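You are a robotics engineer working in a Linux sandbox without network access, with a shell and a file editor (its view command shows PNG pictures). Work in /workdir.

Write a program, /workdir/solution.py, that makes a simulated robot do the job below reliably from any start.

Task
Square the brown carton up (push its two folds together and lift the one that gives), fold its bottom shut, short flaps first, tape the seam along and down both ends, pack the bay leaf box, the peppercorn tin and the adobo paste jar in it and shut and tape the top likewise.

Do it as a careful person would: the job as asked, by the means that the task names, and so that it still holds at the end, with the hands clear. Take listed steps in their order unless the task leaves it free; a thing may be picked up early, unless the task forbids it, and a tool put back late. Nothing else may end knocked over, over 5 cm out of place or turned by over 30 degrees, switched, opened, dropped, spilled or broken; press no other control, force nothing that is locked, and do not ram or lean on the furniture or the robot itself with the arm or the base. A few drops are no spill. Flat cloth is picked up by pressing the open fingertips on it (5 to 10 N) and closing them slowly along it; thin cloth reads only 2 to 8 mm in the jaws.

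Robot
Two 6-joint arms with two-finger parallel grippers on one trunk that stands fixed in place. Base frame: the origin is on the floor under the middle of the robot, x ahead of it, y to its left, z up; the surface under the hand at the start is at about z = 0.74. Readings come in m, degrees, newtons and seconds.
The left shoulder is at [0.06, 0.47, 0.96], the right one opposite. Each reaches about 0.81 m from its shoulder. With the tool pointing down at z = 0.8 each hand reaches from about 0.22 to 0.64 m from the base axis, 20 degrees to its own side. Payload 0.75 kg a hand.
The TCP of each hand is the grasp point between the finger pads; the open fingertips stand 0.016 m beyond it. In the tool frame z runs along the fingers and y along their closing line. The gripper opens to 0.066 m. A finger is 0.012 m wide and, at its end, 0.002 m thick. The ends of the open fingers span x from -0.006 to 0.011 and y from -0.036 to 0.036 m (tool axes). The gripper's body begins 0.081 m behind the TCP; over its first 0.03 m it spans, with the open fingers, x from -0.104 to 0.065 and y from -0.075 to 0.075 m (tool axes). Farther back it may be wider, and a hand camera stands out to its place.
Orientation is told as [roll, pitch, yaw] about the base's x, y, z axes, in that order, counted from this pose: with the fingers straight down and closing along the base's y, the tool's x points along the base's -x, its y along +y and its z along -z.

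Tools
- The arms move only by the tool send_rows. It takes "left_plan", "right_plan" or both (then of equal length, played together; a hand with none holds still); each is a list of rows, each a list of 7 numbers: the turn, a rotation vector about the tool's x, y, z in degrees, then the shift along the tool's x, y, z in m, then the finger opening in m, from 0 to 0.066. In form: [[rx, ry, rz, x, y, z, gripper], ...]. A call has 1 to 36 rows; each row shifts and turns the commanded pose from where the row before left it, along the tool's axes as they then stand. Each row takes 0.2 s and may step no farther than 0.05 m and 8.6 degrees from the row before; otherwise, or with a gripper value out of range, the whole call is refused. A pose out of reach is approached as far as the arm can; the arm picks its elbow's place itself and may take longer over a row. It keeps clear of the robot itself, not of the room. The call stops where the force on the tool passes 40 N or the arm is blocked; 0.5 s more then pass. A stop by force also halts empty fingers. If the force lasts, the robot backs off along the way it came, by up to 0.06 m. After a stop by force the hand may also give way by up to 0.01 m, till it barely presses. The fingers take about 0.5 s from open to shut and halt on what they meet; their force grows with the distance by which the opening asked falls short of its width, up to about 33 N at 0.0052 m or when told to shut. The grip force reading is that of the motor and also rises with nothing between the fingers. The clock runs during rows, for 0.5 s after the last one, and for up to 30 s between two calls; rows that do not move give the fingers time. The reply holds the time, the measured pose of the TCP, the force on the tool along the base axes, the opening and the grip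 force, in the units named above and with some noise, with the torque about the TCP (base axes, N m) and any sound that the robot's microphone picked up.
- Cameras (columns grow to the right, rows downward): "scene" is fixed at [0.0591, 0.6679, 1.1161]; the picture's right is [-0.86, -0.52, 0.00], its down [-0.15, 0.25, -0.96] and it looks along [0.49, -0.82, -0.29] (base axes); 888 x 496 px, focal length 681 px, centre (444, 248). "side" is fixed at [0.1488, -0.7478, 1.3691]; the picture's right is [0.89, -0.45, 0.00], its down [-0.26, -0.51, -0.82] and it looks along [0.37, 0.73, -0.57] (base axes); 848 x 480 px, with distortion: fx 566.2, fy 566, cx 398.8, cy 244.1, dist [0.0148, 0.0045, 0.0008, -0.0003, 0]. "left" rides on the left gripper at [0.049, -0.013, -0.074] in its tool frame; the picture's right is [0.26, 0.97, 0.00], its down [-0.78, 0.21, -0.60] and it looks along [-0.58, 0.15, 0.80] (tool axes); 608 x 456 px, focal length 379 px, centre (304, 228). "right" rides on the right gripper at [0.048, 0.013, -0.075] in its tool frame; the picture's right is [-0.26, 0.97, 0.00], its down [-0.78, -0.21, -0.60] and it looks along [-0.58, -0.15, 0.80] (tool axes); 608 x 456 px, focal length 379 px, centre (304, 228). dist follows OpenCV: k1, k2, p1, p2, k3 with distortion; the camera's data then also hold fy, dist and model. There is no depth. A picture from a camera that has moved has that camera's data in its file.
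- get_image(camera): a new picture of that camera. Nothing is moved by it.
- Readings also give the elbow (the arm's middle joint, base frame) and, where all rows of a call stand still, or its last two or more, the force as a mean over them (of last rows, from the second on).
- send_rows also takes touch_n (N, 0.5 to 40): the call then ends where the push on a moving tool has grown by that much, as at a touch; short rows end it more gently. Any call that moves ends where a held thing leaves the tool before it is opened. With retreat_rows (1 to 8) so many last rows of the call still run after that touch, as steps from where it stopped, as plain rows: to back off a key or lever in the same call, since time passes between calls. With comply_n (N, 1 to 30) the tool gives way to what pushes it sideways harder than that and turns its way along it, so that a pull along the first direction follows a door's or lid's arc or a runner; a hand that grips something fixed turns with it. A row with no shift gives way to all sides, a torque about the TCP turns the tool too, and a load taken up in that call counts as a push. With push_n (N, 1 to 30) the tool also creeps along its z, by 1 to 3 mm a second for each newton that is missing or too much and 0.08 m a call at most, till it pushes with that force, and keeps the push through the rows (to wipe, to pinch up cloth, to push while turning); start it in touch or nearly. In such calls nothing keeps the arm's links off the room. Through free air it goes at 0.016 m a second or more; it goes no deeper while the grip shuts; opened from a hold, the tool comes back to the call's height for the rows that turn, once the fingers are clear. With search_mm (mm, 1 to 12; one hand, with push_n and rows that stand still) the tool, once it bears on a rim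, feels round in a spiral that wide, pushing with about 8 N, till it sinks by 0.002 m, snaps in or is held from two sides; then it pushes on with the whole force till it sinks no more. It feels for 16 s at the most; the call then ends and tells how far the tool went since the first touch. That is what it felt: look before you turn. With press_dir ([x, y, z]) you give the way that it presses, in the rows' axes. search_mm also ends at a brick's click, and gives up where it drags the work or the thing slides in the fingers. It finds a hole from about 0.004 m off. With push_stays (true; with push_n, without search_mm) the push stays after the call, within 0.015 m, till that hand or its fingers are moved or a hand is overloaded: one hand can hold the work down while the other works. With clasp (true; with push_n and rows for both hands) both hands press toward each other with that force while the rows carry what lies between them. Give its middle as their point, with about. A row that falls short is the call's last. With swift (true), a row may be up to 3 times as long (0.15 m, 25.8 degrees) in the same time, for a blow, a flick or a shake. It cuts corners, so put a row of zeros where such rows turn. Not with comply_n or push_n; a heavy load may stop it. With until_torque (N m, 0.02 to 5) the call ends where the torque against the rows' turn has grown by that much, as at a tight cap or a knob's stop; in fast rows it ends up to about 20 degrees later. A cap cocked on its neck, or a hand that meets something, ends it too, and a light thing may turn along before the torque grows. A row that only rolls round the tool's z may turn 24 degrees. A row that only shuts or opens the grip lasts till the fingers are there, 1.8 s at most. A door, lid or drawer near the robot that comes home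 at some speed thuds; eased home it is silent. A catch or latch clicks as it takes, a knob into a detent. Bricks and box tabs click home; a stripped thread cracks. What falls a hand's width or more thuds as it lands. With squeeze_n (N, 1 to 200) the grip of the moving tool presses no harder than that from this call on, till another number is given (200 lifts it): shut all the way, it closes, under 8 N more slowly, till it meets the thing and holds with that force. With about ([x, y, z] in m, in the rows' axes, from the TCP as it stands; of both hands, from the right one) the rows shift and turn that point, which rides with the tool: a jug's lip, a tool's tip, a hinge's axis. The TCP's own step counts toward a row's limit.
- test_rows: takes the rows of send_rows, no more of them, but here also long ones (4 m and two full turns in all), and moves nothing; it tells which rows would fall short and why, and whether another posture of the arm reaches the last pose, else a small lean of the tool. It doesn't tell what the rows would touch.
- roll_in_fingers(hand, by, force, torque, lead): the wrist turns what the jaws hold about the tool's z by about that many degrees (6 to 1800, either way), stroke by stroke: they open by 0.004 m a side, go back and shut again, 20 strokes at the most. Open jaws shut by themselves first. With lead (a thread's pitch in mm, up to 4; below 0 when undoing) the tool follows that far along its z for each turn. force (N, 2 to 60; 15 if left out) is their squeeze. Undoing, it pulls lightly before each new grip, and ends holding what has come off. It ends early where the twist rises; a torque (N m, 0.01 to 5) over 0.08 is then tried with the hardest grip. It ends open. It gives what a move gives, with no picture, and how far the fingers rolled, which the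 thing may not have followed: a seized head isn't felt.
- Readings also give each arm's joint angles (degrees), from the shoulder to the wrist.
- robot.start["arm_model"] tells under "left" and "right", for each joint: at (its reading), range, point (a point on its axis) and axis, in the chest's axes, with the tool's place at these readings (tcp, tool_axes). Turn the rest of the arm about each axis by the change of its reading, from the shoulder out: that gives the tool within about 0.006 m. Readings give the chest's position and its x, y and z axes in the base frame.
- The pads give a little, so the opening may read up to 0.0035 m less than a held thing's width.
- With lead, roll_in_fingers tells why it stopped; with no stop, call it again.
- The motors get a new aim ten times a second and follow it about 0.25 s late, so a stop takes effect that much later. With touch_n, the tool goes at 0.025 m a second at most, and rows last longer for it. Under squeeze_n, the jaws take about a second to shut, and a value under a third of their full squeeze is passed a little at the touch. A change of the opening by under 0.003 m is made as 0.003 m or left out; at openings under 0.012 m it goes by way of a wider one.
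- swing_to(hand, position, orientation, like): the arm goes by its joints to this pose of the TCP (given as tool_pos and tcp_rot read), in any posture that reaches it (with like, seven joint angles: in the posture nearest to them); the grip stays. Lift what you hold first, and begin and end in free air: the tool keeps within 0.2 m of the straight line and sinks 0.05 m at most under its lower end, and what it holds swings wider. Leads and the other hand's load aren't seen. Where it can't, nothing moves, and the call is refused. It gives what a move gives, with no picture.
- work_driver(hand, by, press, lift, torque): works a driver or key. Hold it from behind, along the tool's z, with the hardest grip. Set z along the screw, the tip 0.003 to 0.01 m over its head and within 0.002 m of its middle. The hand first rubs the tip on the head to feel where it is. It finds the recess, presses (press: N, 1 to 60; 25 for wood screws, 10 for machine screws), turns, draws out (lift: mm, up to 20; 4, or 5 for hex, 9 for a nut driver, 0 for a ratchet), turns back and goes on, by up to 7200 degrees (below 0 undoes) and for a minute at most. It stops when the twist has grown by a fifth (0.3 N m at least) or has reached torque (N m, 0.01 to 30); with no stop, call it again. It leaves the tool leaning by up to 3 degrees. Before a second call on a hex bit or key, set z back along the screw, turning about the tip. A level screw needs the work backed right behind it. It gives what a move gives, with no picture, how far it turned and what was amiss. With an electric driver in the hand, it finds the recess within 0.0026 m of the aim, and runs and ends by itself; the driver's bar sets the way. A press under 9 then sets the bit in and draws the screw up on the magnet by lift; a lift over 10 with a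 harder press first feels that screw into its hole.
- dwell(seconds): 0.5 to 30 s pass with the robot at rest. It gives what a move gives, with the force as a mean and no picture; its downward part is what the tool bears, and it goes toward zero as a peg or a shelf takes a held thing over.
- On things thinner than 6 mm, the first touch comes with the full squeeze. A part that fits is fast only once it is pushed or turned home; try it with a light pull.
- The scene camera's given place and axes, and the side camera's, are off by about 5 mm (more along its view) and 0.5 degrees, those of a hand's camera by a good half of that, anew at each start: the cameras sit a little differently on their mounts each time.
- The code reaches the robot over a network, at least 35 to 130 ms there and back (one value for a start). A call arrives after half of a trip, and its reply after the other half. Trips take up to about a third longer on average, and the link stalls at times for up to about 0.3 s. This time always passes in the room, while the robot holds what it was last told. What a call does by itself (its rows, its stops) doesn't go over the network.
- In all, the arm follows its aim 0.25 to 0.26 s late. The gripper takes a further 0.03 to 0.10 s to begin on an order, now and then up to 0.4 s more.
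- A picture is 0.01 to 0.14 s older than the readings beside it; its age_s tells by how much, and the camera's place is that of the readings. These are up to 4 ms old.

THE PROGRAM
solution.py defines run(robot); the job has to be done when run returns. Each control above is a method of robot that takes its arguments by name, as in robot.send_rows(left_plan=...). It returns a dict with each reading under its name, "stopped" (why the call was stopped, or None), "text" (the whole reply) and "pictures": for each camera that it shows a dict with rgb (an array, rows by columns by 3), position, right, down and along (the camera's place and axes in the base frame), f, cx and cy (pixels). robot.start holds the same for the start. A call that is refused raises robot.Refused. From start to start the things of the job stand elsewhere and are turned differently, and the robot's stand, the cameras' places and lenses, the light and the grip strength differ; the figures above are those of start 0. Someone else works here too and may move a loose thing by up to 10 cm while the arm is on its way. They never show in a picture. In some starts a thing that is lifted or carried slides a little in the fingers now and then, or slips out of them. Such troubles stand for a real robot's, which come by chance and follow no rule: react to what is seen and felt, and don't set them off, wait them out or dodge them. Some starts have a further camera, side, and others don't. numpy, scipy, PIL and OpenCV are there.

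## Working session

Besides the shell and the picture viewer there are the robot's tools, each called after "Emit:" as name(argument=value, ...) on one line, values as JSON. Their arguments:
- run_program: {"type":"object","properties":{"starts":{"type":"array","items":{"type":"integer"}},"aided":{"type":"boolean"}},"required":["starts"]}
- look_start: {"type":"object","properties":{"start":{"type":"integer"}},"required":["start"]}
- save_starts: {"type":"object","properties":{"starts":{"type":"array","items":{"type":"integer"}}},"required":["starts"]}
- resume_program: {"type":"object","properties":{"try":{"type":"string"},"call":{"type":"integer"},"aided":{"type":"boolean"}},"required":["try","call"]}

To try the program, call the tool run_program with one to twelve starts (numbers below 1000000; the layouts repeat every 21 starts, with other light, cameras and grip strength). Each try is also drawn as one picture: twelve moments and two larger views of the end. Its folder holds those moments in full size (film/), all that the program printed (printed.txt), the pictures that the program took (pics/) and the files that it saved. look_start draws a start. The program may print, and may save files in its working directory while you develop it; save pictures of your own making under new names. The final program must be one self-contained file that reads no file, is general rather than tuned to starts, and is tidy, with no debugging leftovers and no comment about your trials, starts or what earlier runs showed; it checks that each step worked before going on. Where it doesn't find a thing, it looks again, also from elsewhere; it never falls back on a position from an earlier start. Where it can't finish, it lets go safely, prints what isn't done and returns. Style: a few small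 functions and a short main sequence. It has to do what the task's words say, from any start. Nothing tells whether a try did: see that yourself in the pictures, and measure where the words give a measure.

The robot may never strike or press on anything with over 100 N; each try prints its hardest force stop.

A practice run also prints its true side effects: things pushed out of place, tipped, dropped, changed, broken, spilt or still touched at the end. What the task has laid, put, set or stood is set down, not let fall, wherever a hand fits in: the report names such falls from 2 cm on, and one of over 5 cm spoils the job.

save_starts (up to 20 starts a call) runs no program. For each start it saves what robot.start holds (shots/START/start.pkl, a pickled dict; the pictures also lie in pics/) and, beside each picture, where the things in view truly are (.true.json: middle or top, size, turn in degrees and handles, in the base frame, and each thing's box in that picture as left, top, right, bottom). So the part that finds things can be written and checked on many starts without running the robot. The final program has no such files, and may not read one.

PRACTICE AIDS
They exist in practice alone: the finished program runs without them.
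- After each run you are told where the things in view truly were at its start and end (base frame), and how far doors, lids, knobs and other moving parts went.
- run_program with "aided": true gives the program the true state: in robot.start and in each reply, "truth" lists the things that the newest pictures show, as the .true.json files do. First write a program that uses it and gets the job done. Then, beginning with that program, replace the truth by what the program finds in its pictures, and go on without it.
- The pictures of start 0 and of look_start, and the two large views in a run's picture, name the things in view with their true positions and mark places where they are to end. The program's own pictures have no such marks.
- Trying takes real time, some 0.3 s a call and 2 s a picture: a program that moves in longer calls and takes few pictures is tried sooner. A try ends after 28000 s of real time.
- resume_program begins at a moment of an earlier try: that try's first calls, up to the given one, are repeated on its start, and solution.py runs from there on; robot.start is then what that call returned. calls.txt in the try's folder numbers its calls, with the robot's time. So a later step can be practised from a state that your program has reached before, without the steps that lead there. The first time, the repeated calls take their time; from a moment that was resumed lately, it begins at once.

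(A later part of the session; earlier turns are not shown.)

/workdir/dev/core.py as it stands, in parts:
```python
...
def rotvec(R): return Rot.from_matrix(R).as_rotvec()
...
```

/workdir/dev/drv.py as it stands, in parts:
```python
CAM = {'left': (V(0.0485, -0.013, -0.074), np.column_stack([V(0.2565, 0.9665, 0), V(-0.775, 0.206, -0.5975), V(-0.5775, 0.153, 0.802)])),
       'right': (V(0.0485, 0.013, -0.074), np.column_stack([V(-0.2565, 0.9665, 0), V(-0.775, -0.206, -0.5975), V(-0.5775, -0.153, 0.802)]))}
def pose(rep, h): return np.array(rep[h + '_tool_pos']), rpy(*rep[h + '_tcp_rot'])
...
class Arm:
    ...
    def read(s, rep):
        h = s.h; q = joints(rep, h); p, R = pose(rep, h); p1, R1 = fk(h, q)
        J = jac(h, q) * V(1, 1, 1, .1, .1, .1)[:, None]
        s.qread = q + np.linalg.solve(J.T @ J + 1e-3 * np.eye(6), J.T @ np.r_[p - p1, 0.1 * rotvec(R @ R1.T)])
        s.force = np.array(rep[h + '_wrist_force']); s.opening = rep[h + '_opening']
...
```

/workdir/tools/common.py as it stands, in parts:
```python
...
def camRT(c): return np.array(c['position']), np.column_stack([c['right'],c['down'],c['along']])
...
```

View /workdir/view/a.png

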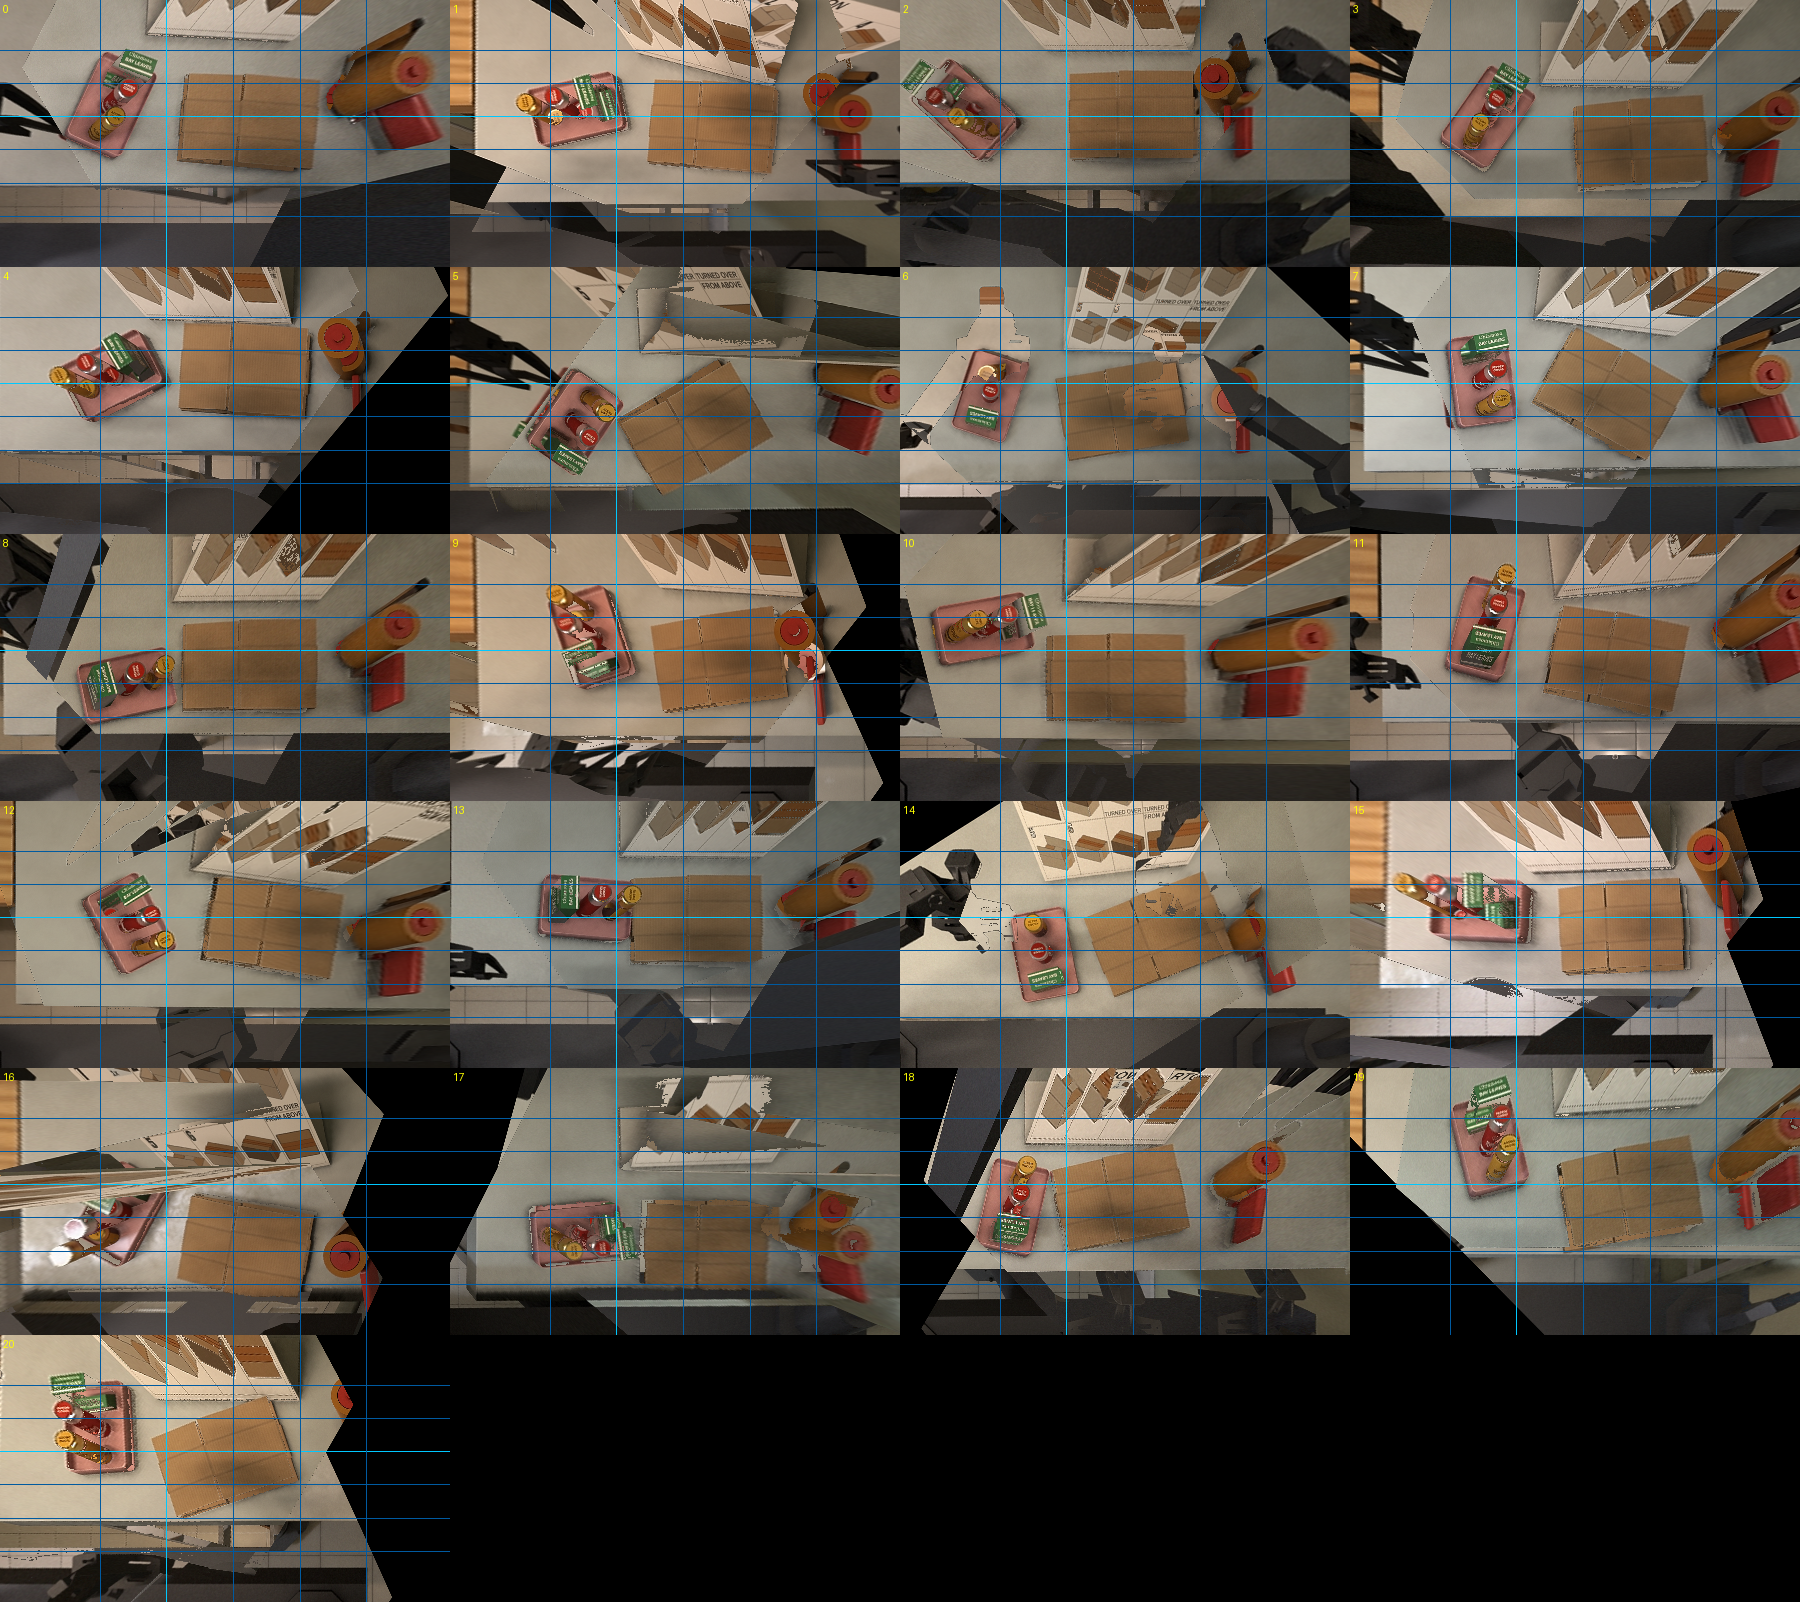

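```bash
cd /workdir; ls; ls runs dev tools; wc -l dev/*.py tools/*.py; cat dev/core.py
```

```text
calib1.pkl
dev
pics
runs
shots
solution.py
start0
tools
view
dev:
core.py
drv.py
drv0.py
e1.py
e2.py
e3.py
lib0.py

runs:
002_start1
003_start6
004_start10
004_start18
004_start6
005_start6
006_start6

tools:
calib1.py
calib2.py
calib3.py
calib4.py
common.py
montage.py
servo1.py
   51 dev/core.py
  105 dev/drv.py
   40 dev/drv0.py
   24 dev/e1.py
   26 dev/e2.py
   19 dev/e3.py
   17 dev/lib0.py
   62 tools/calib1.py
   35 tools/calib2.py
   26 tools/calib3.py
   19 tools/calib4.py
   32 tools/common.py
   15 tools/montage.py
   21 tools/servo1.py
  492 total
import time, pickle, math
import numpy as np
import cv2
from scipy.spatial.transform import Rotation as Rot
from scipy.optimize import least_squares
np.set_printoptions(precision=4, suppress=True, linewidth=160)
V = lambda *a: np.array(a, float)
X, Y, Z = np.eye(3)
DOWN = np.diag([-1., 1., -1.])
TABLE = 0.74
OPEN = 0.066
def unit(v): return np.asarray(v, float) / np.linalg.norm(v)
def turn(axis, deg): return Rot.from_rotvec(unit(axis) * np.radians(deg)).as_matrix()
def rpy(r, p, y): return Rot.from_euler('xyz', [r, p, y], degrees=True).as_matrix() @ DOWN
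def to_rpy(R): return Rot.from_matrix(R @ DOWN).as_euler('xyz', degrees=True)
def rotvec(R): return Rot.from_matrix(R).as_rotvec()
def frame(z, x):
    z = unit(z); x = unit(x - z * (x @ z))
    return np.column_stack([x, np.cross(z, x), z])
def rz(a): c, s = math.cos(a), math.sin(a); return np.array([[c, -s, 0], [s, c, 0], [0, 0, 1.]])
def ry(a): c, s = math.cos(a), math.sin(a); return np.array([[c, 0, s], [0, 1., 0], [-s, 0, c]])
def rx(a): c, s = math.cos(a), math.sin(a); return np.array([[1., 0, 0], [0, c, -s], [0, s, c]])
SHOULDER = {'left': V(0.06, 0.47, 0.96), 'right': V(0.06, -0.47, 0.96)}
MIRROR = {'left': V(-1, 1, 1, -1, 1, -1), 'right': V(1, 1, 1, 1, 1, 1)}
LO, HI = np.radians([-175, -104, 2, -175, -105, -175]), np.radians([175, 70, 178, 175, 126, 175])
TOOL = np.array([[0, 0, 1.], [0, 1, 0], [-1, 0, 0]])
UPPER, FORE, HAND = V(0.06, 0, 0.3), 0.3, 0.1997
def joints(rep, h): return np.radians(np.delete(rep[h + '_joint angles'], 2)) * MIRROR[h]
def chain(h, q):
    R1 = rz(q[0]); R2 = R1 @ ry(q[1]); R3 = R1 @ ry(q[1] + q[2] - np.pi / 2)
    R4 = R3 @ rx(q[3]); R5 = R4 @ ry(q[4]); R6 = R5 @ rx(q[5])
    s = SHOULDER[h]; e = s + R2 @ UPPER; w = e + R3[:, 0] * FORE
    return w + R6[:, 0] * HAND, R6 @ TOOL, np.array([s, s, e, w, w, w]), np.array([Z, R1[:, 1], R1[:, 1], R3[:, 0], R4[:, 1], R5[:, 0]])
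def fk(h, q): return chain(h, q)[:2]
def jac(h, q):
    p, R, P, A = chain(h, q)
    return np.vstack([np.cross(A, p - P).T, A.T])
def ik(h, p, R, near=None):
    d = p - R[:, 2] * HAND - SHOULDER[h]
    r, L, U = math.hypot(d[0], d[1]), np.linalg.norm(d), np.linalg.norm(UPPER)
    if L > U + FORE - 0.002 or L < 0.1: return None
    a = math.atan2(r, d[2]) - math.acos((U * U + L * L - FORE * FORE) / (2 * U * L))
    b = math.pi - math.acos((U * U + FORE * FORE - L * L) / (2 * U * FORE))
    off = math.atan2(UPPER[0], UPPER[2])
    q = [math.atan2(d[1], d[0]), a - off, b + off]
    M = (rz(q[0]) @ ry(q[1] + q[2] - np.pi / 2)).T @ R @ TOOL.T
    out = []
    for s in (1, -1):
        out.append(V(*q, math.atan2(s * M[1, 0], -s * M[2, 0]), s * math.acos(np.clip(M[0, 0], -1, 1)), math.atan2(s * M[0, 1], s * M[0, 2])))
    q = out[0] if near is None else min(out, key=lambda c: np.abs(c - near).sum())
    return q if np.all(q > LO) and np.all(q < HI) else None
```

```bash
cd /workdir; cat dev/drv.py; cat dev/e3.py
```

```text
CAM = {'left': (V(0.0485, -0.013, -0.074), np.column_stack([V(0.2565, 0.9665, 0), V(-0.775, 0.206, -0.5975), V(-0.5775, 0.153, 0.802)])),
       'right': (V(0.0485, 0.013, -0.074), np.column_stack([V(-0.2565, 0.9665, 0), V(-0.775, -0.206, -0.5975), V(-0.5775, -0.153, 0.802)]))}
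def pose(rep, h): return np.array(rep[h + '_tool_pos']), rpy(*rep[h + '_tcp_rot'])
def weight_torque(h, q):
    p, R, P, A = chain(h, q)
    t = np.zeros(6)
    for k, c, m in ((1, (P[1] + P[2]) / 2, 0.8), (2, (P[2] + P[3]) / 2, 0.75), (5, P[3] + R[:, 2] * 0.09, 0.7)):
        t[:k + 1] += (A * np.cross(c - P, -9.81 * m * Z)).sum(1)[:k + 1]
    return t
def lag(h, q, way):
    g = weight_torque(h, q)
    return np.radians(V(0, 0.13, 0.1, 0.4, 0.35, 0) * g - way * (V(0.1, 0.25, 0.45, 0.33, 0.3, 0.25) + V(0, 0.085, 0, 0, 0, 0) * abs(g)))
class Fail(Exception): pass
class Arm:
    def __init__(s, h, rep):
        s.h = h; s.off = np.zeros(6); s.way = np.zeros(6); s.trim = np.zeros(6); s.grip = OPEN
        s.read(rep); s.aim = (pose(rep, h)[0] + V(0.001, 0, 0.0055), DOWN); s.q = s.qread.copy()
    def read(s, rep):
        h = s.h; q = joints(rep, h); p, R = pose(rep, h); p1, R1 = fk(h, q)
        J = jac(h, q) * V(1, 1, 1, .1, .1, .1)[:, None]
        s.qread = q + np.linalg.solve(J.T @ J + 1e-3 * np.eye(6), J.T @ np.r_[p - p1, 0.1 * rotvec(R @ R1.T)])
        s.force = np.array(rep[h + '_wrist_force']); s.opening = rep[h + '_opening']
    @property
    def at(s): return fk(s.h, s.qread + s.off)
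    @property
    def goal(s): return fk(s.h, s.q + s.off)
    def row(s, p, R, g):
        q = ik(s.h, p, R, s.q + s.off)
        if q is None: raise Fail(f'{s.h} out of reach {p} {to_rpy(R)}')
        q = q - s.off
        s.way = np.clip(s.way + (q - s.q) / np.radians(0.4), -1, 1); s.q = q; s.grip = g
        p, R = fk(s.h, q - lag(s.h, q, s.way))
        p, R = p + s.trim[:3], Rot.from_rotvec(s.trim[3:]).as_matrix() @ R
        p0, R0 = s.aim
        t, d = np.degrees(rotvec(R0.T @ R)), R0.T @ (p - p0)
        t, d = t * min(1, 8.5 / (np.linalg.norm(t) + 1e-9)), d * min(1, 0.049 / (np.linalg.norm(d) + 1e-9))
        s.aim = (p0 + R0 @ d, R0 @ Rot.from_rotvec(np.radians(t)).as_matrix())
        return [float(x) for x in (*t, *d, g)]
    def resync(s):
        s.q = s.qread.copy(); s.aim = fk(s.h, s.q - lag(s.h, s.q, s.way)); s.trim[:] = 0
    def path(s, *keys, step=0.03, deg=6.5, start=None):
        """keys: (p, R, g[, n]) with None for unchanged"""
        p0, R0, g0 = start or (*s.goal, s.grip); out = []
        for k in keys:
            p1, R1, g = (b if a is None else a for a, b in zip(k[:3], (p0, R0, g0)))
            rv = rotvec(R0.T @ R1)
            n = k[3] if len(k) > 3 else int(max(1, np.ceil(np.linalg.norm(p1 - p0) / step), np.ceil(np.degrees(np.linalg.norm(rv)) / deg)))
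            out += [(p0 + (p1 - p0) * i / n, R0 @ Rot.from_rotvec(rv * i / n).as_matrix(), g) for i in range(1, n + 1)]
            p0, R0, g0 = p1, R1, g
        return out
    def jpath(s, p, R, g=None, near=None):
        q0 = s.q + s.off; q1 = ik(s.h, p, R, q0 if near is None else near)
        if q1 is None: raise Fail(f'{s.h} out of reach {p} {to_rpy(R)}')
        for n in range(1, 200):
            P = [fk(s.h, q0 + (q1 - q0) * i / n) for i in range(n + 1)]
            if all(np.linalg.norm(a[0] - b[0]) < 0.04 and np.degrees(np.linalg.norm(rotvec(a[1].T @ b[1]))) < 7.5 for a, b in zip(P, P[1:])): break
        return [(a, B, s.grip if g is None else g) for a, B in P[1:]]
class Bot:
    def __init__(s, robot):
        s.robot = robot; s.rep = robot.start; s.log = []; s.ncall = 0
        s.L, s.R = Arm('left', s.rep), Arm('right', s.rep); s.arms = {'left': s.L, 'right': s.R}
        s.truth = {}; s.note('start', s.rep); s.states = {}
    def note(s, kind, rep, **kw):
        for t in rep.get('truth', []): s.truth[t['name'].replace('brown carton ', '')] = t
        s.log.append(dict(kind=kind, call=s.ncall, rep=rep, arms={h: {k: np.copy(v) if isinstance(v, np.ndarray) else v for k, v in a.__dict__.items()} for h, a in s.arms.items()}, **kw))
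    def save(s): pickle.dump(s.log, open('log.pkl', 'wb'))
    def restore(s, run, call):
        L = [e for e in pickle.load(open(f'/workdir/runs/{run}/log.pkl', 'rb')) if e['call'] <= call]
        for h, a in s.arms.items(): a.__dict__.update(L[-1]['arms'][h])
        for e in L:
            for t in e['rep'].get('truth', []): s.truth[t['name'].replace('brown carton ', '')] = t
        s.rep = [e['rep'] for e in L if 'left_tool_pos' in e['rep']][-1]
    def send(s, left=None, right=None, **kw):
        paths = {h: p for h, p in (('left', left), ('right', right)) if p}
        n = max(len(p) for p in paths.values())
        for i in range(0, n, 36):
            plans = {h + '_plan': [s.arms[h].row(*p[min(k, len(p) - 1)]) for k in range(i, min(n, i + 36))] for h, p in paths.items()}
            s.rep = s.robot.send_rows(**plans, **kw); s.ncall += 1
            for a in s.arms.values(): a.read(s.rep)
            if s.rep['stopped']:
                print('STOPPED', s.ncall, s.rep['stopped'])
                for h in paths: s.arms[h].resync()
            s.note('move', s.rep, moved=list(paths), kw=kw)
            for line in s.rep['text'].split('\n'):
                if not line.startswith(('t:', 'left_', 'right_', 'chest', 'left joints', 'right joints', 'truth')): print('  call', s.ncall, line[:200])
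            if s.rep['stopped']: break
        return s.rep['stopped']
    def settle(s, *arms, tol=0.0015, tries=3):
        for _ in range(tries):
            todo = {}
            for a in arms:
                (p, R), (p1, R1) = a.goal, a.at
                e = np.r_[p - p1, rotvec(R @ R1.T)]
                if np.linalg.norm(e[:3]) > tol:
                    a.trim += e * V(1, 1, 1, .5, .5, .5); todo[a.h] = [(p, R, a.grip)]
            if not todo: return
            s.send(**todo)
    def pic(s, cam):
        r = s.robot.get_image(camera=cam); s.ncall += 1; s.note('pic', r, cam=cam, last=s.rep); return r['pictures'][cam]
    def show(s, tag=''):
        g = lambda n: s.truth.get(n, {}).get('now')
        c = s.truth.get('brown carton', {})
        print(f"[{s.ncall}] {tag} t={s.rep['t']}", *[f"{a.h[0]}:err{((a.at[0] - a.goal[0]) * 1000).round().astype(int)} F{a.force.round().astype(int)} o{a.opening * 1000:.0f}" for a in s.arms.values()],
              'wall', g('left wall'), 'bot', [g(n + ' bottom flap') for n in ('left', 'right', 'front', 'back')], 'top', [g(n + ' top flap') for n in ('left', 'right', 'front', 'back')], c.get('centre'), c.get('yaw'), c.get('tilt'))
KNOWN6 = {'right': np.radians([0.1, -0.1, 0, -1.5, 1.5, -2.1]), 'left': np.radians([-0.2, 0.3, -0.1, 2.1, 1.4, -4.3])}
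def run(robot):
    b = Bot(robot); L, R = b.L, b.R
    b.restore('005_start6', 13)
    try: main(b, L, R)
    finally: b.save()
def main(b, L, R):
    t = b.truth['brown carton']; c = V(*t['centre'][:2], TABLE); B = rz(np.radians(t['yaw'])); u, v = B[:, 0], B[:, 1]
    W = lambda a, bb, z: c + B @ V(a, bb, z)
    s35, c35 = np.sin(np.radians(30)), np.cos(np.radians(30))
    RL = frame(u * s35 - Z * c35, -v); RR = frame(-u * s35 - Z * c35, -v)
    tipL = tipR = V(0, 0, 0.016)
    b.send(left=L.jpath(W(-0.125, 0, 0.06) - RL @ tipL, RL, 0), right=R.jpath(W(0.278, 0, 0.08) - RR @ tipR, RR, 0)); b.show('above')
    b.send(left=L.path((W(-0.125, 0, 0.012) - RL @ tipL, RL, 0), step=0.02), right=R.path((W(0.278, 0, 0.012) - RR @ tipR, RR, None), step=0.02)); b.settle(L, R); b.show('settled')
    b.send(left=L.path((W(-0.125, 0, -0.001) - RL @ tipL, RL, 0, 3)), right=R.path((W(0.278, 0, -0.001) - RR @ tipR, RR, None, 3))); b.show('down')
    b.pic('side')
    for d in (0, 0.005, 0.01, 0.015, 0.02, 0.025, 0.03, 0.035, 0.04):
        if b.send(left=L.path((W(-0.112 + d * 0.5, 0, -0.001) - RL @ tipL, RL, 0, 3)), right=R.path((W(0.262 - d, 0, -0.001) - RR @ tipR, RR, None, 3))): break
        b.show(f'in {d}'); print(B.T @ (L.at[0] + L.at[1] @ tipL - c), B.T @ (R.at[0] + R.at[1] @ tipR - c))
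    b.pic('side'); b.pic('scene'); b.pic('left'); b.pic('right'); b.show()
```

```bash
cd /workdir; cat tools/common.py; cat tools/calib1.py; cat tools/montage.py
```

```text
import sys; sys.path.insert(0,'/workdir/tools')
exec(open('/workdir/dev/core.py').read()); exec(open('/workdir/dev/drv.py').read())
from montage import montage
def camRT(c): return np.array(c['position']), np.column_stack([c['right'],c['down'],c['along']])
def proj(c,P,pos=None,C=None):
    if pos is None: pos,C=camRT(c)
    v=(np.atleast_2d(P)-pos)@C; x=v[:,:2]/v[:,2:]
    if 'dist' in c:
        k1,k2,p1,p2,k3=c['dist']; r2=(x**2).sum(1); a,b=x[:,0],x[:,1]; k=1+k1*r2+k2*r2**2+k3*r2**3
        x=np.column_stack([a*k+2*p1*a*b+p2*(r2+2*a*a), b*k+p1*(r2+2*b*b)+2*p2*a*b])
    return x*[c['f'],c.get('fy',c['f'])]+[c['cx']-0.5,c['cy']-0.5]
def carton_frame(truth):
    T={t['name']:t for t in truth}
    t=T['brown carton']; return np.array(t['centre']), rz(np.radians(t['yaw']))
MOUNT6={'right':(V(-4.8,.3,3.2)/1000,np.radians([0,.2,0])),'left':(V(-2.6,-3.1,3.3)/1000,np.radians([.1,.2,0]))}
def truecam6(e,h):
    a=e['arms'][h]; p,R=fk(h,a['qread']+a['off']); t,r=MOUNT6[h]
    return p+R@(CAM[h][0]+t), R@Rot.from_rotvec(r).as_matrix()@CAM[h][1]
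def rectify(cam,pos,C,o,ea,eb,ra,rb,res,grid=0.01,gamma=1):
    a=np.arange(ra[0],ra[1],res); b=np.arange(rb[1],rb[0],-res); A,B=np.meshgrid(a,b)
    u=proj(cam,(o+A[...,None]*ea+B[...,None]*eb).reshape(-1,3),pos,C).reshape(*A.shape,2).astype(np.float32)
    im=cv2.remap(cam['rgb'],u[...,0],u[...,1],cv2.INTER_CUBIC); im=(255*(im/255.)**gamma).astype(np.uint8)
    if grid:
        ov=im.copy()
        for k in range(int(np.ceil(ra[0]/grid)),int(ra[1]/grid)+1):
            x=int(round((k*grid-ra[0])/res)); cv2.line(ov,(x,0),(x,len(b)),(0,255,255) if k%5==0 else (0,90,255),1)
        for k in range(int(np.ceil(rb[0]/grid)),int(rb[1]/grid)+1):
            y=int(round((rb[1]-k*grid)/res)); cv2.line(ov,(0,y),(len(a),y),(0,255,255) if k%5==0 else (0,90,255),1)
        im=cv2.addWeighted(im,0.7,ov,0.3,0)
        for k in range(int(np.ceil(ra[0]/grid/5)),int(ra[1]/grid/5)+1): cv2.putText(im,str(int(round(k*5000*grid))),(int((k*5*grid-ra[0])/res),12),0,0.45,(255,255,0))
        for k in range(int(np.ceil(rb[0]/grid/5)),int(rb[1]/grid/5)+1): cv2.putText(im,str(int(round(k*5000*grid))),(0,int((rb[1]-k*5*grid)/res)),0,0.45,(255,255,0))
    return im
exec(open('/workdir/tools/common.py').read())
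from scipy.ndimage import map_coordinates
def segs():
    zl=lambda u:0.0055+(u+0.11)*0.035+0.0008
    zb=0.0107
    S=[]
    for s in (1,-1):
        # left flap, counter-clockwise for s=1
        a=[(0.037,0.052,zl(0.037)),(0.037,0.123,zl(0.037)),(-0.107,0.123,zl(-0.107)),(-0.107,0.052,zl(-0.107))]
        b=[(0.257,0.052,zb),(0.257,0.127,zb),(0.043,0.127,zb),(0.043,0.052,zb)]
        for poly in (a,b):
            P=np.array(poly)*[1,s,1]
            if s<0:P=P[::-1]
            S+= [(P[i],P[i+1]) for i in range(3)]
    S.append((V(-0.11,0.046,zl(-0.11)),V(-0.11,-0.046,zl(-0.11))))
    S.append((V(0.26,-0.046,zb),V(0.26,0.046,zb)))
    return S
def samples(S,step=0.006):
    P=[];N=[];I=[]
    for k,(a,b) in enumerate(S):
        n=int(np.linalg.norm(b-a)/step)
        for t in (np.arange(n)+0.5)/n: P.append(a+(b-a)*t);N.append(unit(np.cross(b-a,Z)));I.append(k)
    return np.array(P),np.array(N),np.array(I)
def fit(cam,fm,P,N,slot):
    im=cam['rgb'].astype(np.float32); f=cv2.GaussianBlur(im[...,0]-im[...,2],(0,0),0.7)
    pos,C=camRT(cam); x=np.zeros(6)
    def pr(x,P): return proj(cam,P,pos+x[:3],Rot.from_rotvec(x[3:]).as_matrix()@C)
    for rng in (45,30,15,8,4,2.5,2.5):
        u=pr(x,P); t=pr(x,P+np.cross(Z,N)*1e-3)-u; n=np.column_stack([t[:,1],-t[:,0]]); n/=np.linalg.norm(n,axis=1)[:,None]
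        n*=np.sign(((pr(x,P+N*1e-3)-u)*n).sum(1))[:,None]
        d=np.arange(-rng,rng+0.01,0.25 if rng<5 else 0.5); G=u[:,None]+n[:,None]*d[None,:,None]
        sm=lambda I,G,c=0: map_coordinates(I,[G[...,1],G[...,0]],order=1,cval=c)
        g=sm(f,G-n[:,None])-sm(f,G+n[:,None]); g[sm(fm,G,1)>0]=0
        k=g.argmax(1); ok=(g.max(1)>10)&(k>0)&(k<len(d)-1)
        if rng>10: ok&=~slot
        tg=G[np.arange(len(P)),k]
        r=least_squares(lambda x:np.r_[((pr(x,P[ok])-tg[ok])*n[ok]).sum(1),x[:3]/0.02,x[3:]/0.06],x,loss='cauchy',f_scale=max(0.5,rng/6)); x=r.x
    res=((pr(x,P)-tg)*n).sum(1); res[~ok]=np.nan
    return pos+x[:3],Rot.from_rotvec(x[3:]).as_matrix()@C,res,np.linalg.inv(r.jac.T@r.jac)
if __name__=='__main__':
  out={}
  for run in ('004_start6','004_start18','004_start10'):
    L=pickle.load(open(f'runs/{run}/log.pkl','rb')); c,R=carton_frame(L[0]['rep']['truth']); c[2]=0.7418
    P,N,I=samples(segs()); slot=(np.abs(P[:,0]-0.04)<0.004)&(np.abs(N[:,0])>0.5)
    ims=[];RES=[];acc=0;wt=0; out[run]=[]
    for h in ('right','left'):
        E=[e for e in L if e['kind']=='pic' and e['cam']==h]
        fm=np.percentile([e['rep']['pictures'][h]['rgb'].max(2) for e in E],50,axis=0)<70
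        fm=cv2.dilate(fm.astype(np.uint8),np.ones((9,9))); fm[:3]=fm[-3:]=1; fm[:,:3]=fm[:,-3:]=1; fm=fm.astype(np.float32)
        for e in E:
            cam=e['rep']['pictures'][h]; pos,C,res,cov=fit(cam,fm,P@R.T+c,N@R.T,slot); RES.append(res)
            p0,C0=camRT(cam)
            good=(np.abs(res)<0.7).sum()
            out[run].append(dict(h=h,rep={k:v for k,v in e['last'].items() if k not in('pictures','truth')},cmd=e['cmd'][h],pos=pos,C=C,p0=p0,C0=C0,cov=cov,good=good))
            if run=='004_start6': print(h,good,np.isfinite(res).sum(),(pos-p0)*1000,np.degrees(rotvec(C@C0.T)).round(1),np.sqrt(np.diag(cov)[:3]).max().round(4))
            gu,gv=np.meshgrid(np.arange(-0.13,0.28,0.0003),np.arange(-0.145,0.145,0.0003))
            W=np.stack([gu,gv,np.minimum(0.0107,0.0063+(gu+0.11)*0.035)],-1).reshape(-1,3)@R.T+c; u=proj(cam,W,pos,C).reshape(*gu.shape,2).astype(np.float32)
            w=(1-cv2.remap(fm,u[...,0],u[...,1],1,borderValue=1))*(good>60)*(np.abs(unit(pos-c-R@V(.075,0,0))[2])>0.9)
            acc=acc+cv2.remap(cam['rgb'],u[...,0],u[...,1],1)*w[...,None]; wt=wt+w
    RES=np.array(RES); print([round(float(np.nanmedian(RES[:,I==k])),2) for k in range(I.max()+1)])
    cv2.imwrite(f'view/rect_{run}.png',(acc/(wt[...,None]+1e-6))[::-1,:,::-1].astype(np.uint8))
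  pickle.dump(out,open('calib1.pkl','wb'))
import sys
from PIL import Image, ImageDraw
def montage(files, out, cols=3, w=600, labels=None):
    ims=[Image.open(f).convert('RGB') if isinstance(f,str) else Image.fromarray(f) for f in files]
    ims=[im.resize((w,int(im.height*w/im.width)),Image.LANCZOS) for im in ims]
    h=max(im.height for im in ims)
    rows=(len(ims)+cols-1)//cols
    M=Image.new('RGB',(w*cols,h*rows))
    for i,im in enumerate(ims):
        lab=labels[i] if labels else (files[i][-28:] if isinstance(files[i],str) else str(i))
        ImageDraw.Draw(im).text((3,3),lab,fill=(255,255,0))
        M.paste(im,((i%cols)*w,(i//cols)*h))
    M.save(out)
if __name__=='__main__':
    montage(sys.argv[4:],sys.argv[1],int(sys.argv[2]),int(sys.argv[3]))
```

View /workdir/start0/pics/000_side.png

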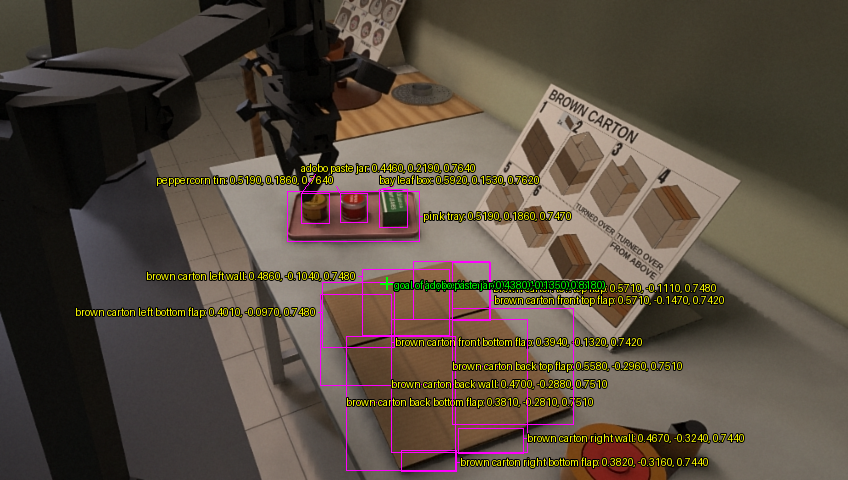

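View /workdir/start0/pics/000_scene.png

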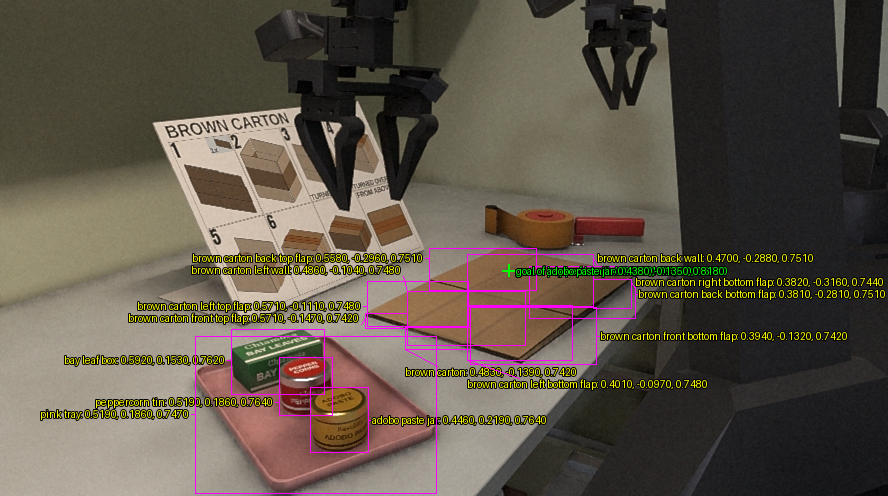

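```bash
cd /workdir; ls view shots/6 shots/6/pics runs/006_start6 runs/006_start6/*/; cat shots/6/pics/*side*.true.json | head -150
```

```text
runs/006_start6:
calls.txt
film
film.png
log.pkl
pics
printed.txt
solution.py

runs/006_start6/film/:
00_0s.png
01_6s.png
02_6s.png
03_11s.png
04_18s.png
05_18s.png
06_25s.png
07_25s.png
08_30s.png
09_34s.png
10_34s.png
11_34s.png

runs/006_start6/pics/:
016_left.json
016_left.png
024_side.json
024_side.png
036_side.json
036_side.png
037_scene.json
037_scene.png
038_left.json
038_left.png
039_right.json
039_right.png

shots/6:
pics
start.pkl

shots/6/pics:
000_left.json
000_left.png
000_left.true.json
000_right.json
000_right.png
000_right.true.json
000_scene.json
000_scene.png
000_scene.true.json
000_side.json
000_side.png
000_side.true.json

view:
a.png
b.png
rect_004_start10.png
rect_004_start18.png
rect_004_start6.png
{"time_s": 0.0, "things": [{"name": "brown carton", "centre": [0.397, -0.098, 0.742], "size": [0.22, 0.101, 0.004], "yaw": -81.0, "tilt": 0, "foot_top_z": [0.74, 0.743]}, {"name": "bay leaf box", "centre": [0.381, 0.252, 0.762], "size": [0.09, 0.05, 0.036], "yaw": 76.0, "tilt": 0, "foot_top_z": [0.744, 0.78], "box": [428, 144, 469, 185]}, {"name": "brown carton inside", "top": [0.353, -0.105, 0.818], "size": [0.208, 0.138], "yaw": -81.0}, {"name": "peppercorn tin", "centre": [0.457, 0.227, 0.764], "size": [0.053, 0.053, 0.041], "yaw": 72.0, "tilt": 0, "foot_top_z": [0.744, 0.785], "box": [461, 169, 486, 197]}, {"name": "adobo paste jar", "centre": [0.533, 0.201, 0.764], "size": [0.053, 0.053, 0.041], "yaw": 72.0, "tilt": 0, "foot_top_z": [0.744, 0.785], "box": [486, 188, 512, 217]}, {"name": "pink tray", "centre": [0.457, 0.227, 0.747], "size": [0.17, 0.26, 0.014], "yaw": 72.0, "tilt": 0, "foot_top_z": [0.74, 0.754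], "box": [411, 141, 536, 240]}, {"name": "brown carton left bottom flap", "centre": [0.308, -0.077, 0.748], "handles": [[0.282, -0.105, 0.749]], "moves": "turns", "axis": [0.16, -0.99, 0.03], "pivot": [0.346, -0.07, 0.748], "now": 0.0, "shut_open": [90.0, 0.0], "box": [322, 227, 379, 291]}, {"name": "brown carton front bottom flap", "centre": [0.31, -0.112, 0.742], "handles": [[0.275, -0.082, 0.742]], "moves": "turns", "axis": [-0.16, 0.99, 0.0], "pivot": [0.347, -0.106, 0.742], "now": 0.0, "shut_open": [90.0, 0.0], "box": [320, 228, 353, 292]}, {"name": "brown carton left wall", "centre": [0.392, -0.063, 0.748], "moves": "turns", "axis": [-0.99, -0.16, 0.0], "pivot": [0.404, -0.137, 0.749], "now": 2.0, "shut_open": [90.0, 0.0], "box": [355, 236, 421, 305]}, {"name": "brown carton back bottom flap", "centre": [0.334, -0.26, 0.751], "handles": [[0.31, -0.3, 0.751]], "moves": "turns", "axis": [0.16, -0.99, 0.0], "pivot": [0.372, -0.254, 0.751], "now": 0.0, "shut_open": [90.0, 0.0], "box": [270, 281, 352, 393]}, {"name": "brown carton back wall", "centre": [0.422, -0.245, 0.751], "moves": "turns", "axis": [-0.99, -0.16, 0.0], "pivot": [0.44, -0.354, 0.749], "now": 178.0, "shut_open": [90.0, 0.0], "box": [306, 291, 400, 415]}, {"name": "brown carton left top flap", "centre": [0.476, -0.049, 0.748], "handles": [[0.505, -0.044, 0.748]], "moves": "turns", "axis": [-0.16, 0.99, -0.03], "pivot": [0.438, -0.055, 0.748], "now": 0.0, "shut_open": [90.0, 0.0], "box": [398, 248, 453, 316]}, {"name": "brown carton front top flap", "centre": [0.485, -0.083, 0.742], "handles": [[0.514, -0.078, 0.742]], "moves": "turns", "axis": [0.16, -0.99, 0.0], "pivot": [0.447, -0.089, 0.742], "now": 0.0, "shut_open": [90.0, 0.0], "box": [400, 259, 455, 351]}, {"name": "brown carton back top flap", "centre":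 [0.509, -0.231, 0.751], "handles": [[0.539, -0.226, 0.751]], "moves": "turns", "axis": [-0.16, 0.99, 0.0], "pivot": [0.472, -0.237, 0.751], "now": 0.0, "shut_open": [90.0, 0.0], "box": [359, 308, 434, 427]}, {"name": "leaflet", "centre": [0.68, -0.208, 0.873], "size": [0.42, 0.193, 0.265], "yaw": -92.0, "tilt": 0, "foot_top_z": [0.74, 1.005], "box": [382, 259, 579, 500]}, {"name": "red tape gun", "centre": [0.425, -0.502, 0.769], "size": [0.307, 0.125, 0.058], "yaw": 1.0, "tilt": 0, "foot_top_z": [0.74, 0.798], "handles": [[0.332, -0.52, 0.769]], "box": [186, 436, 331, 500]}]}
```

```bash
cd /workdir; cat > /tmp/chk.py <<'E'
exec(open('/workdir/tools/common.py').read())
import json,glob
for s in list(range(21)):
    S=pickle.load(open(f'shots/{s}/start.pkl','rb')); T={}
    for f in glob.glob(f'shots/{s}/pics/*.true.json'):
        for t in json.load(open(f))['things']: T[t['name']]=t
    o=[]
    for h in ('left','right'):
        p,R=pose(S,h); c=S['pictures'][h]; pos,C=camRT(c)
        o.append(f"{(R.T@(pos-p)*1000).round(1)} {np.degrees(rotvec(R.T@C@CAM[h][1].T)).round(1)} f{c['f']:.0f} {c['cx']:.0f} {c['cy']:.0f} {'D' if 'dist' in c else ''}")
    c=T['brown carton']; g=T.get('red tape gun',{}); l=T.get('leaflet',{}); t=T.get('pink tray',{})
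    print(s,*o,c['centre'],c['size'],c['yaw'],'|',g.get('centre',[0]*3)[:2],g.get('yaw'),'|',l.get('centre',[0]*3)[:2],l.get('yaw'),'|',t.get('centre',[0]*3)[:2],t.get('yaw'))
E
python3 /tmp/chk.py; cat dev/e1.py; python3 tools/montage.py view/a.png 4 400 $(ls runs/004_start18/pics/*right.png | head -12)
```

```text
0 [ 49.4 -13.  -73.6] [0. 0. 0.] f379 304 228  [ 48.8  12.8 -73.9] [-0.  0. -0.] f379 304 228  [0.483, -0.139, 0.742] [0.22, 0.101, 0.004] -95.0 | [0, 0] None | [0, 0] None | [0.519, 0.186] -115.0
1 [ 48.4 -13.  -74.6] [0.1 0.1 0. ] f379 304 228  [ 48.5  12.2 -73.8] [ 0.1  0.1 -0. ] f379 304 228  [0.482, -0.207, 0.742] [0.22, 0.101, 0.004] -95.0 | [0, 0] None | [0, 0] None | [0, 0] None
def run(robot):
    import os
    print(os.getcwd(), [a for a in dir(robot) if not a.startswith('_')])
    rep = robot.start
    for t in rep['truth']: print(t)
    def show(r, h='right'):
        print('t', r['t'], pose(r, h)[0], r[h + '_tcp_rot'], r[h + '_wrist_force'], r[h + '_joint angles'], r['stopped'], list(r['pictures']))
    show(rep)
    for k in range(3):
        t0 = time.time(); rep = robot.send_rows(right_plan=[[0,0,0,0,0,0,0.066]]); show(rep); print(time.time() - t0)
    print(rep['text'])
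    rep = robot.send_rows(right_plan=[[0,0,8,0.04,0,0,0.066]]); show(rep)
    rep = robot.send_rows(right_plan=[[0,0,-8,-0.04,0,0,0.066]]); show(rep)
    p, R = pose(rep, 'right')
    print(robot.test_rows(right_plan=[[0,0,0,-0.5,0,0,0.066]]))
    views = [([0.44, -0.49, 0.95], (0, 0, 0)), ([0.50, -0.49, 0.87], (0, 0, 0)), ([0.54, -0.49, 0.85], (0, 0, 0)), ([0.53, -0.48, 0.84], (0, 0, -90)), ([0.53, -0.52, 0.84], (0, 0, 90)),
             ([0.53, -0.50, 0.85], (0, 0, 170)), ([0.42, -0.52, 0.88], (0, 0, 90)), ([0.34, -0.52, 0.88], (0, 0, 0))]
    for q, o in views:
        q = np.array(q); Q = rpy(*o)
        rows = rows_between(p, R, q, Q, 0.066)
        t0 = time.time(); rep = robot.send_rows(right_plan=rows); print('->', q, o, len(rows), time.time() - t0); show(rep)
        p, R = q, Q
        t0 = time.time(); im = robot.get_image(camera='right'); print(time.time() - t0, list(im))
    print(im['text'])Traceback (most recent call last):
  File "/tmp/chk.py", line 11, in <module>
    c=T['brown carton']; g=T.get('red tape gun',{}); l=T.get('leaflet',{}); t=T.get('pink tray',{})
      ~^^^^^^^^^^^^^^^^
KeyError: 'brown carton'
```

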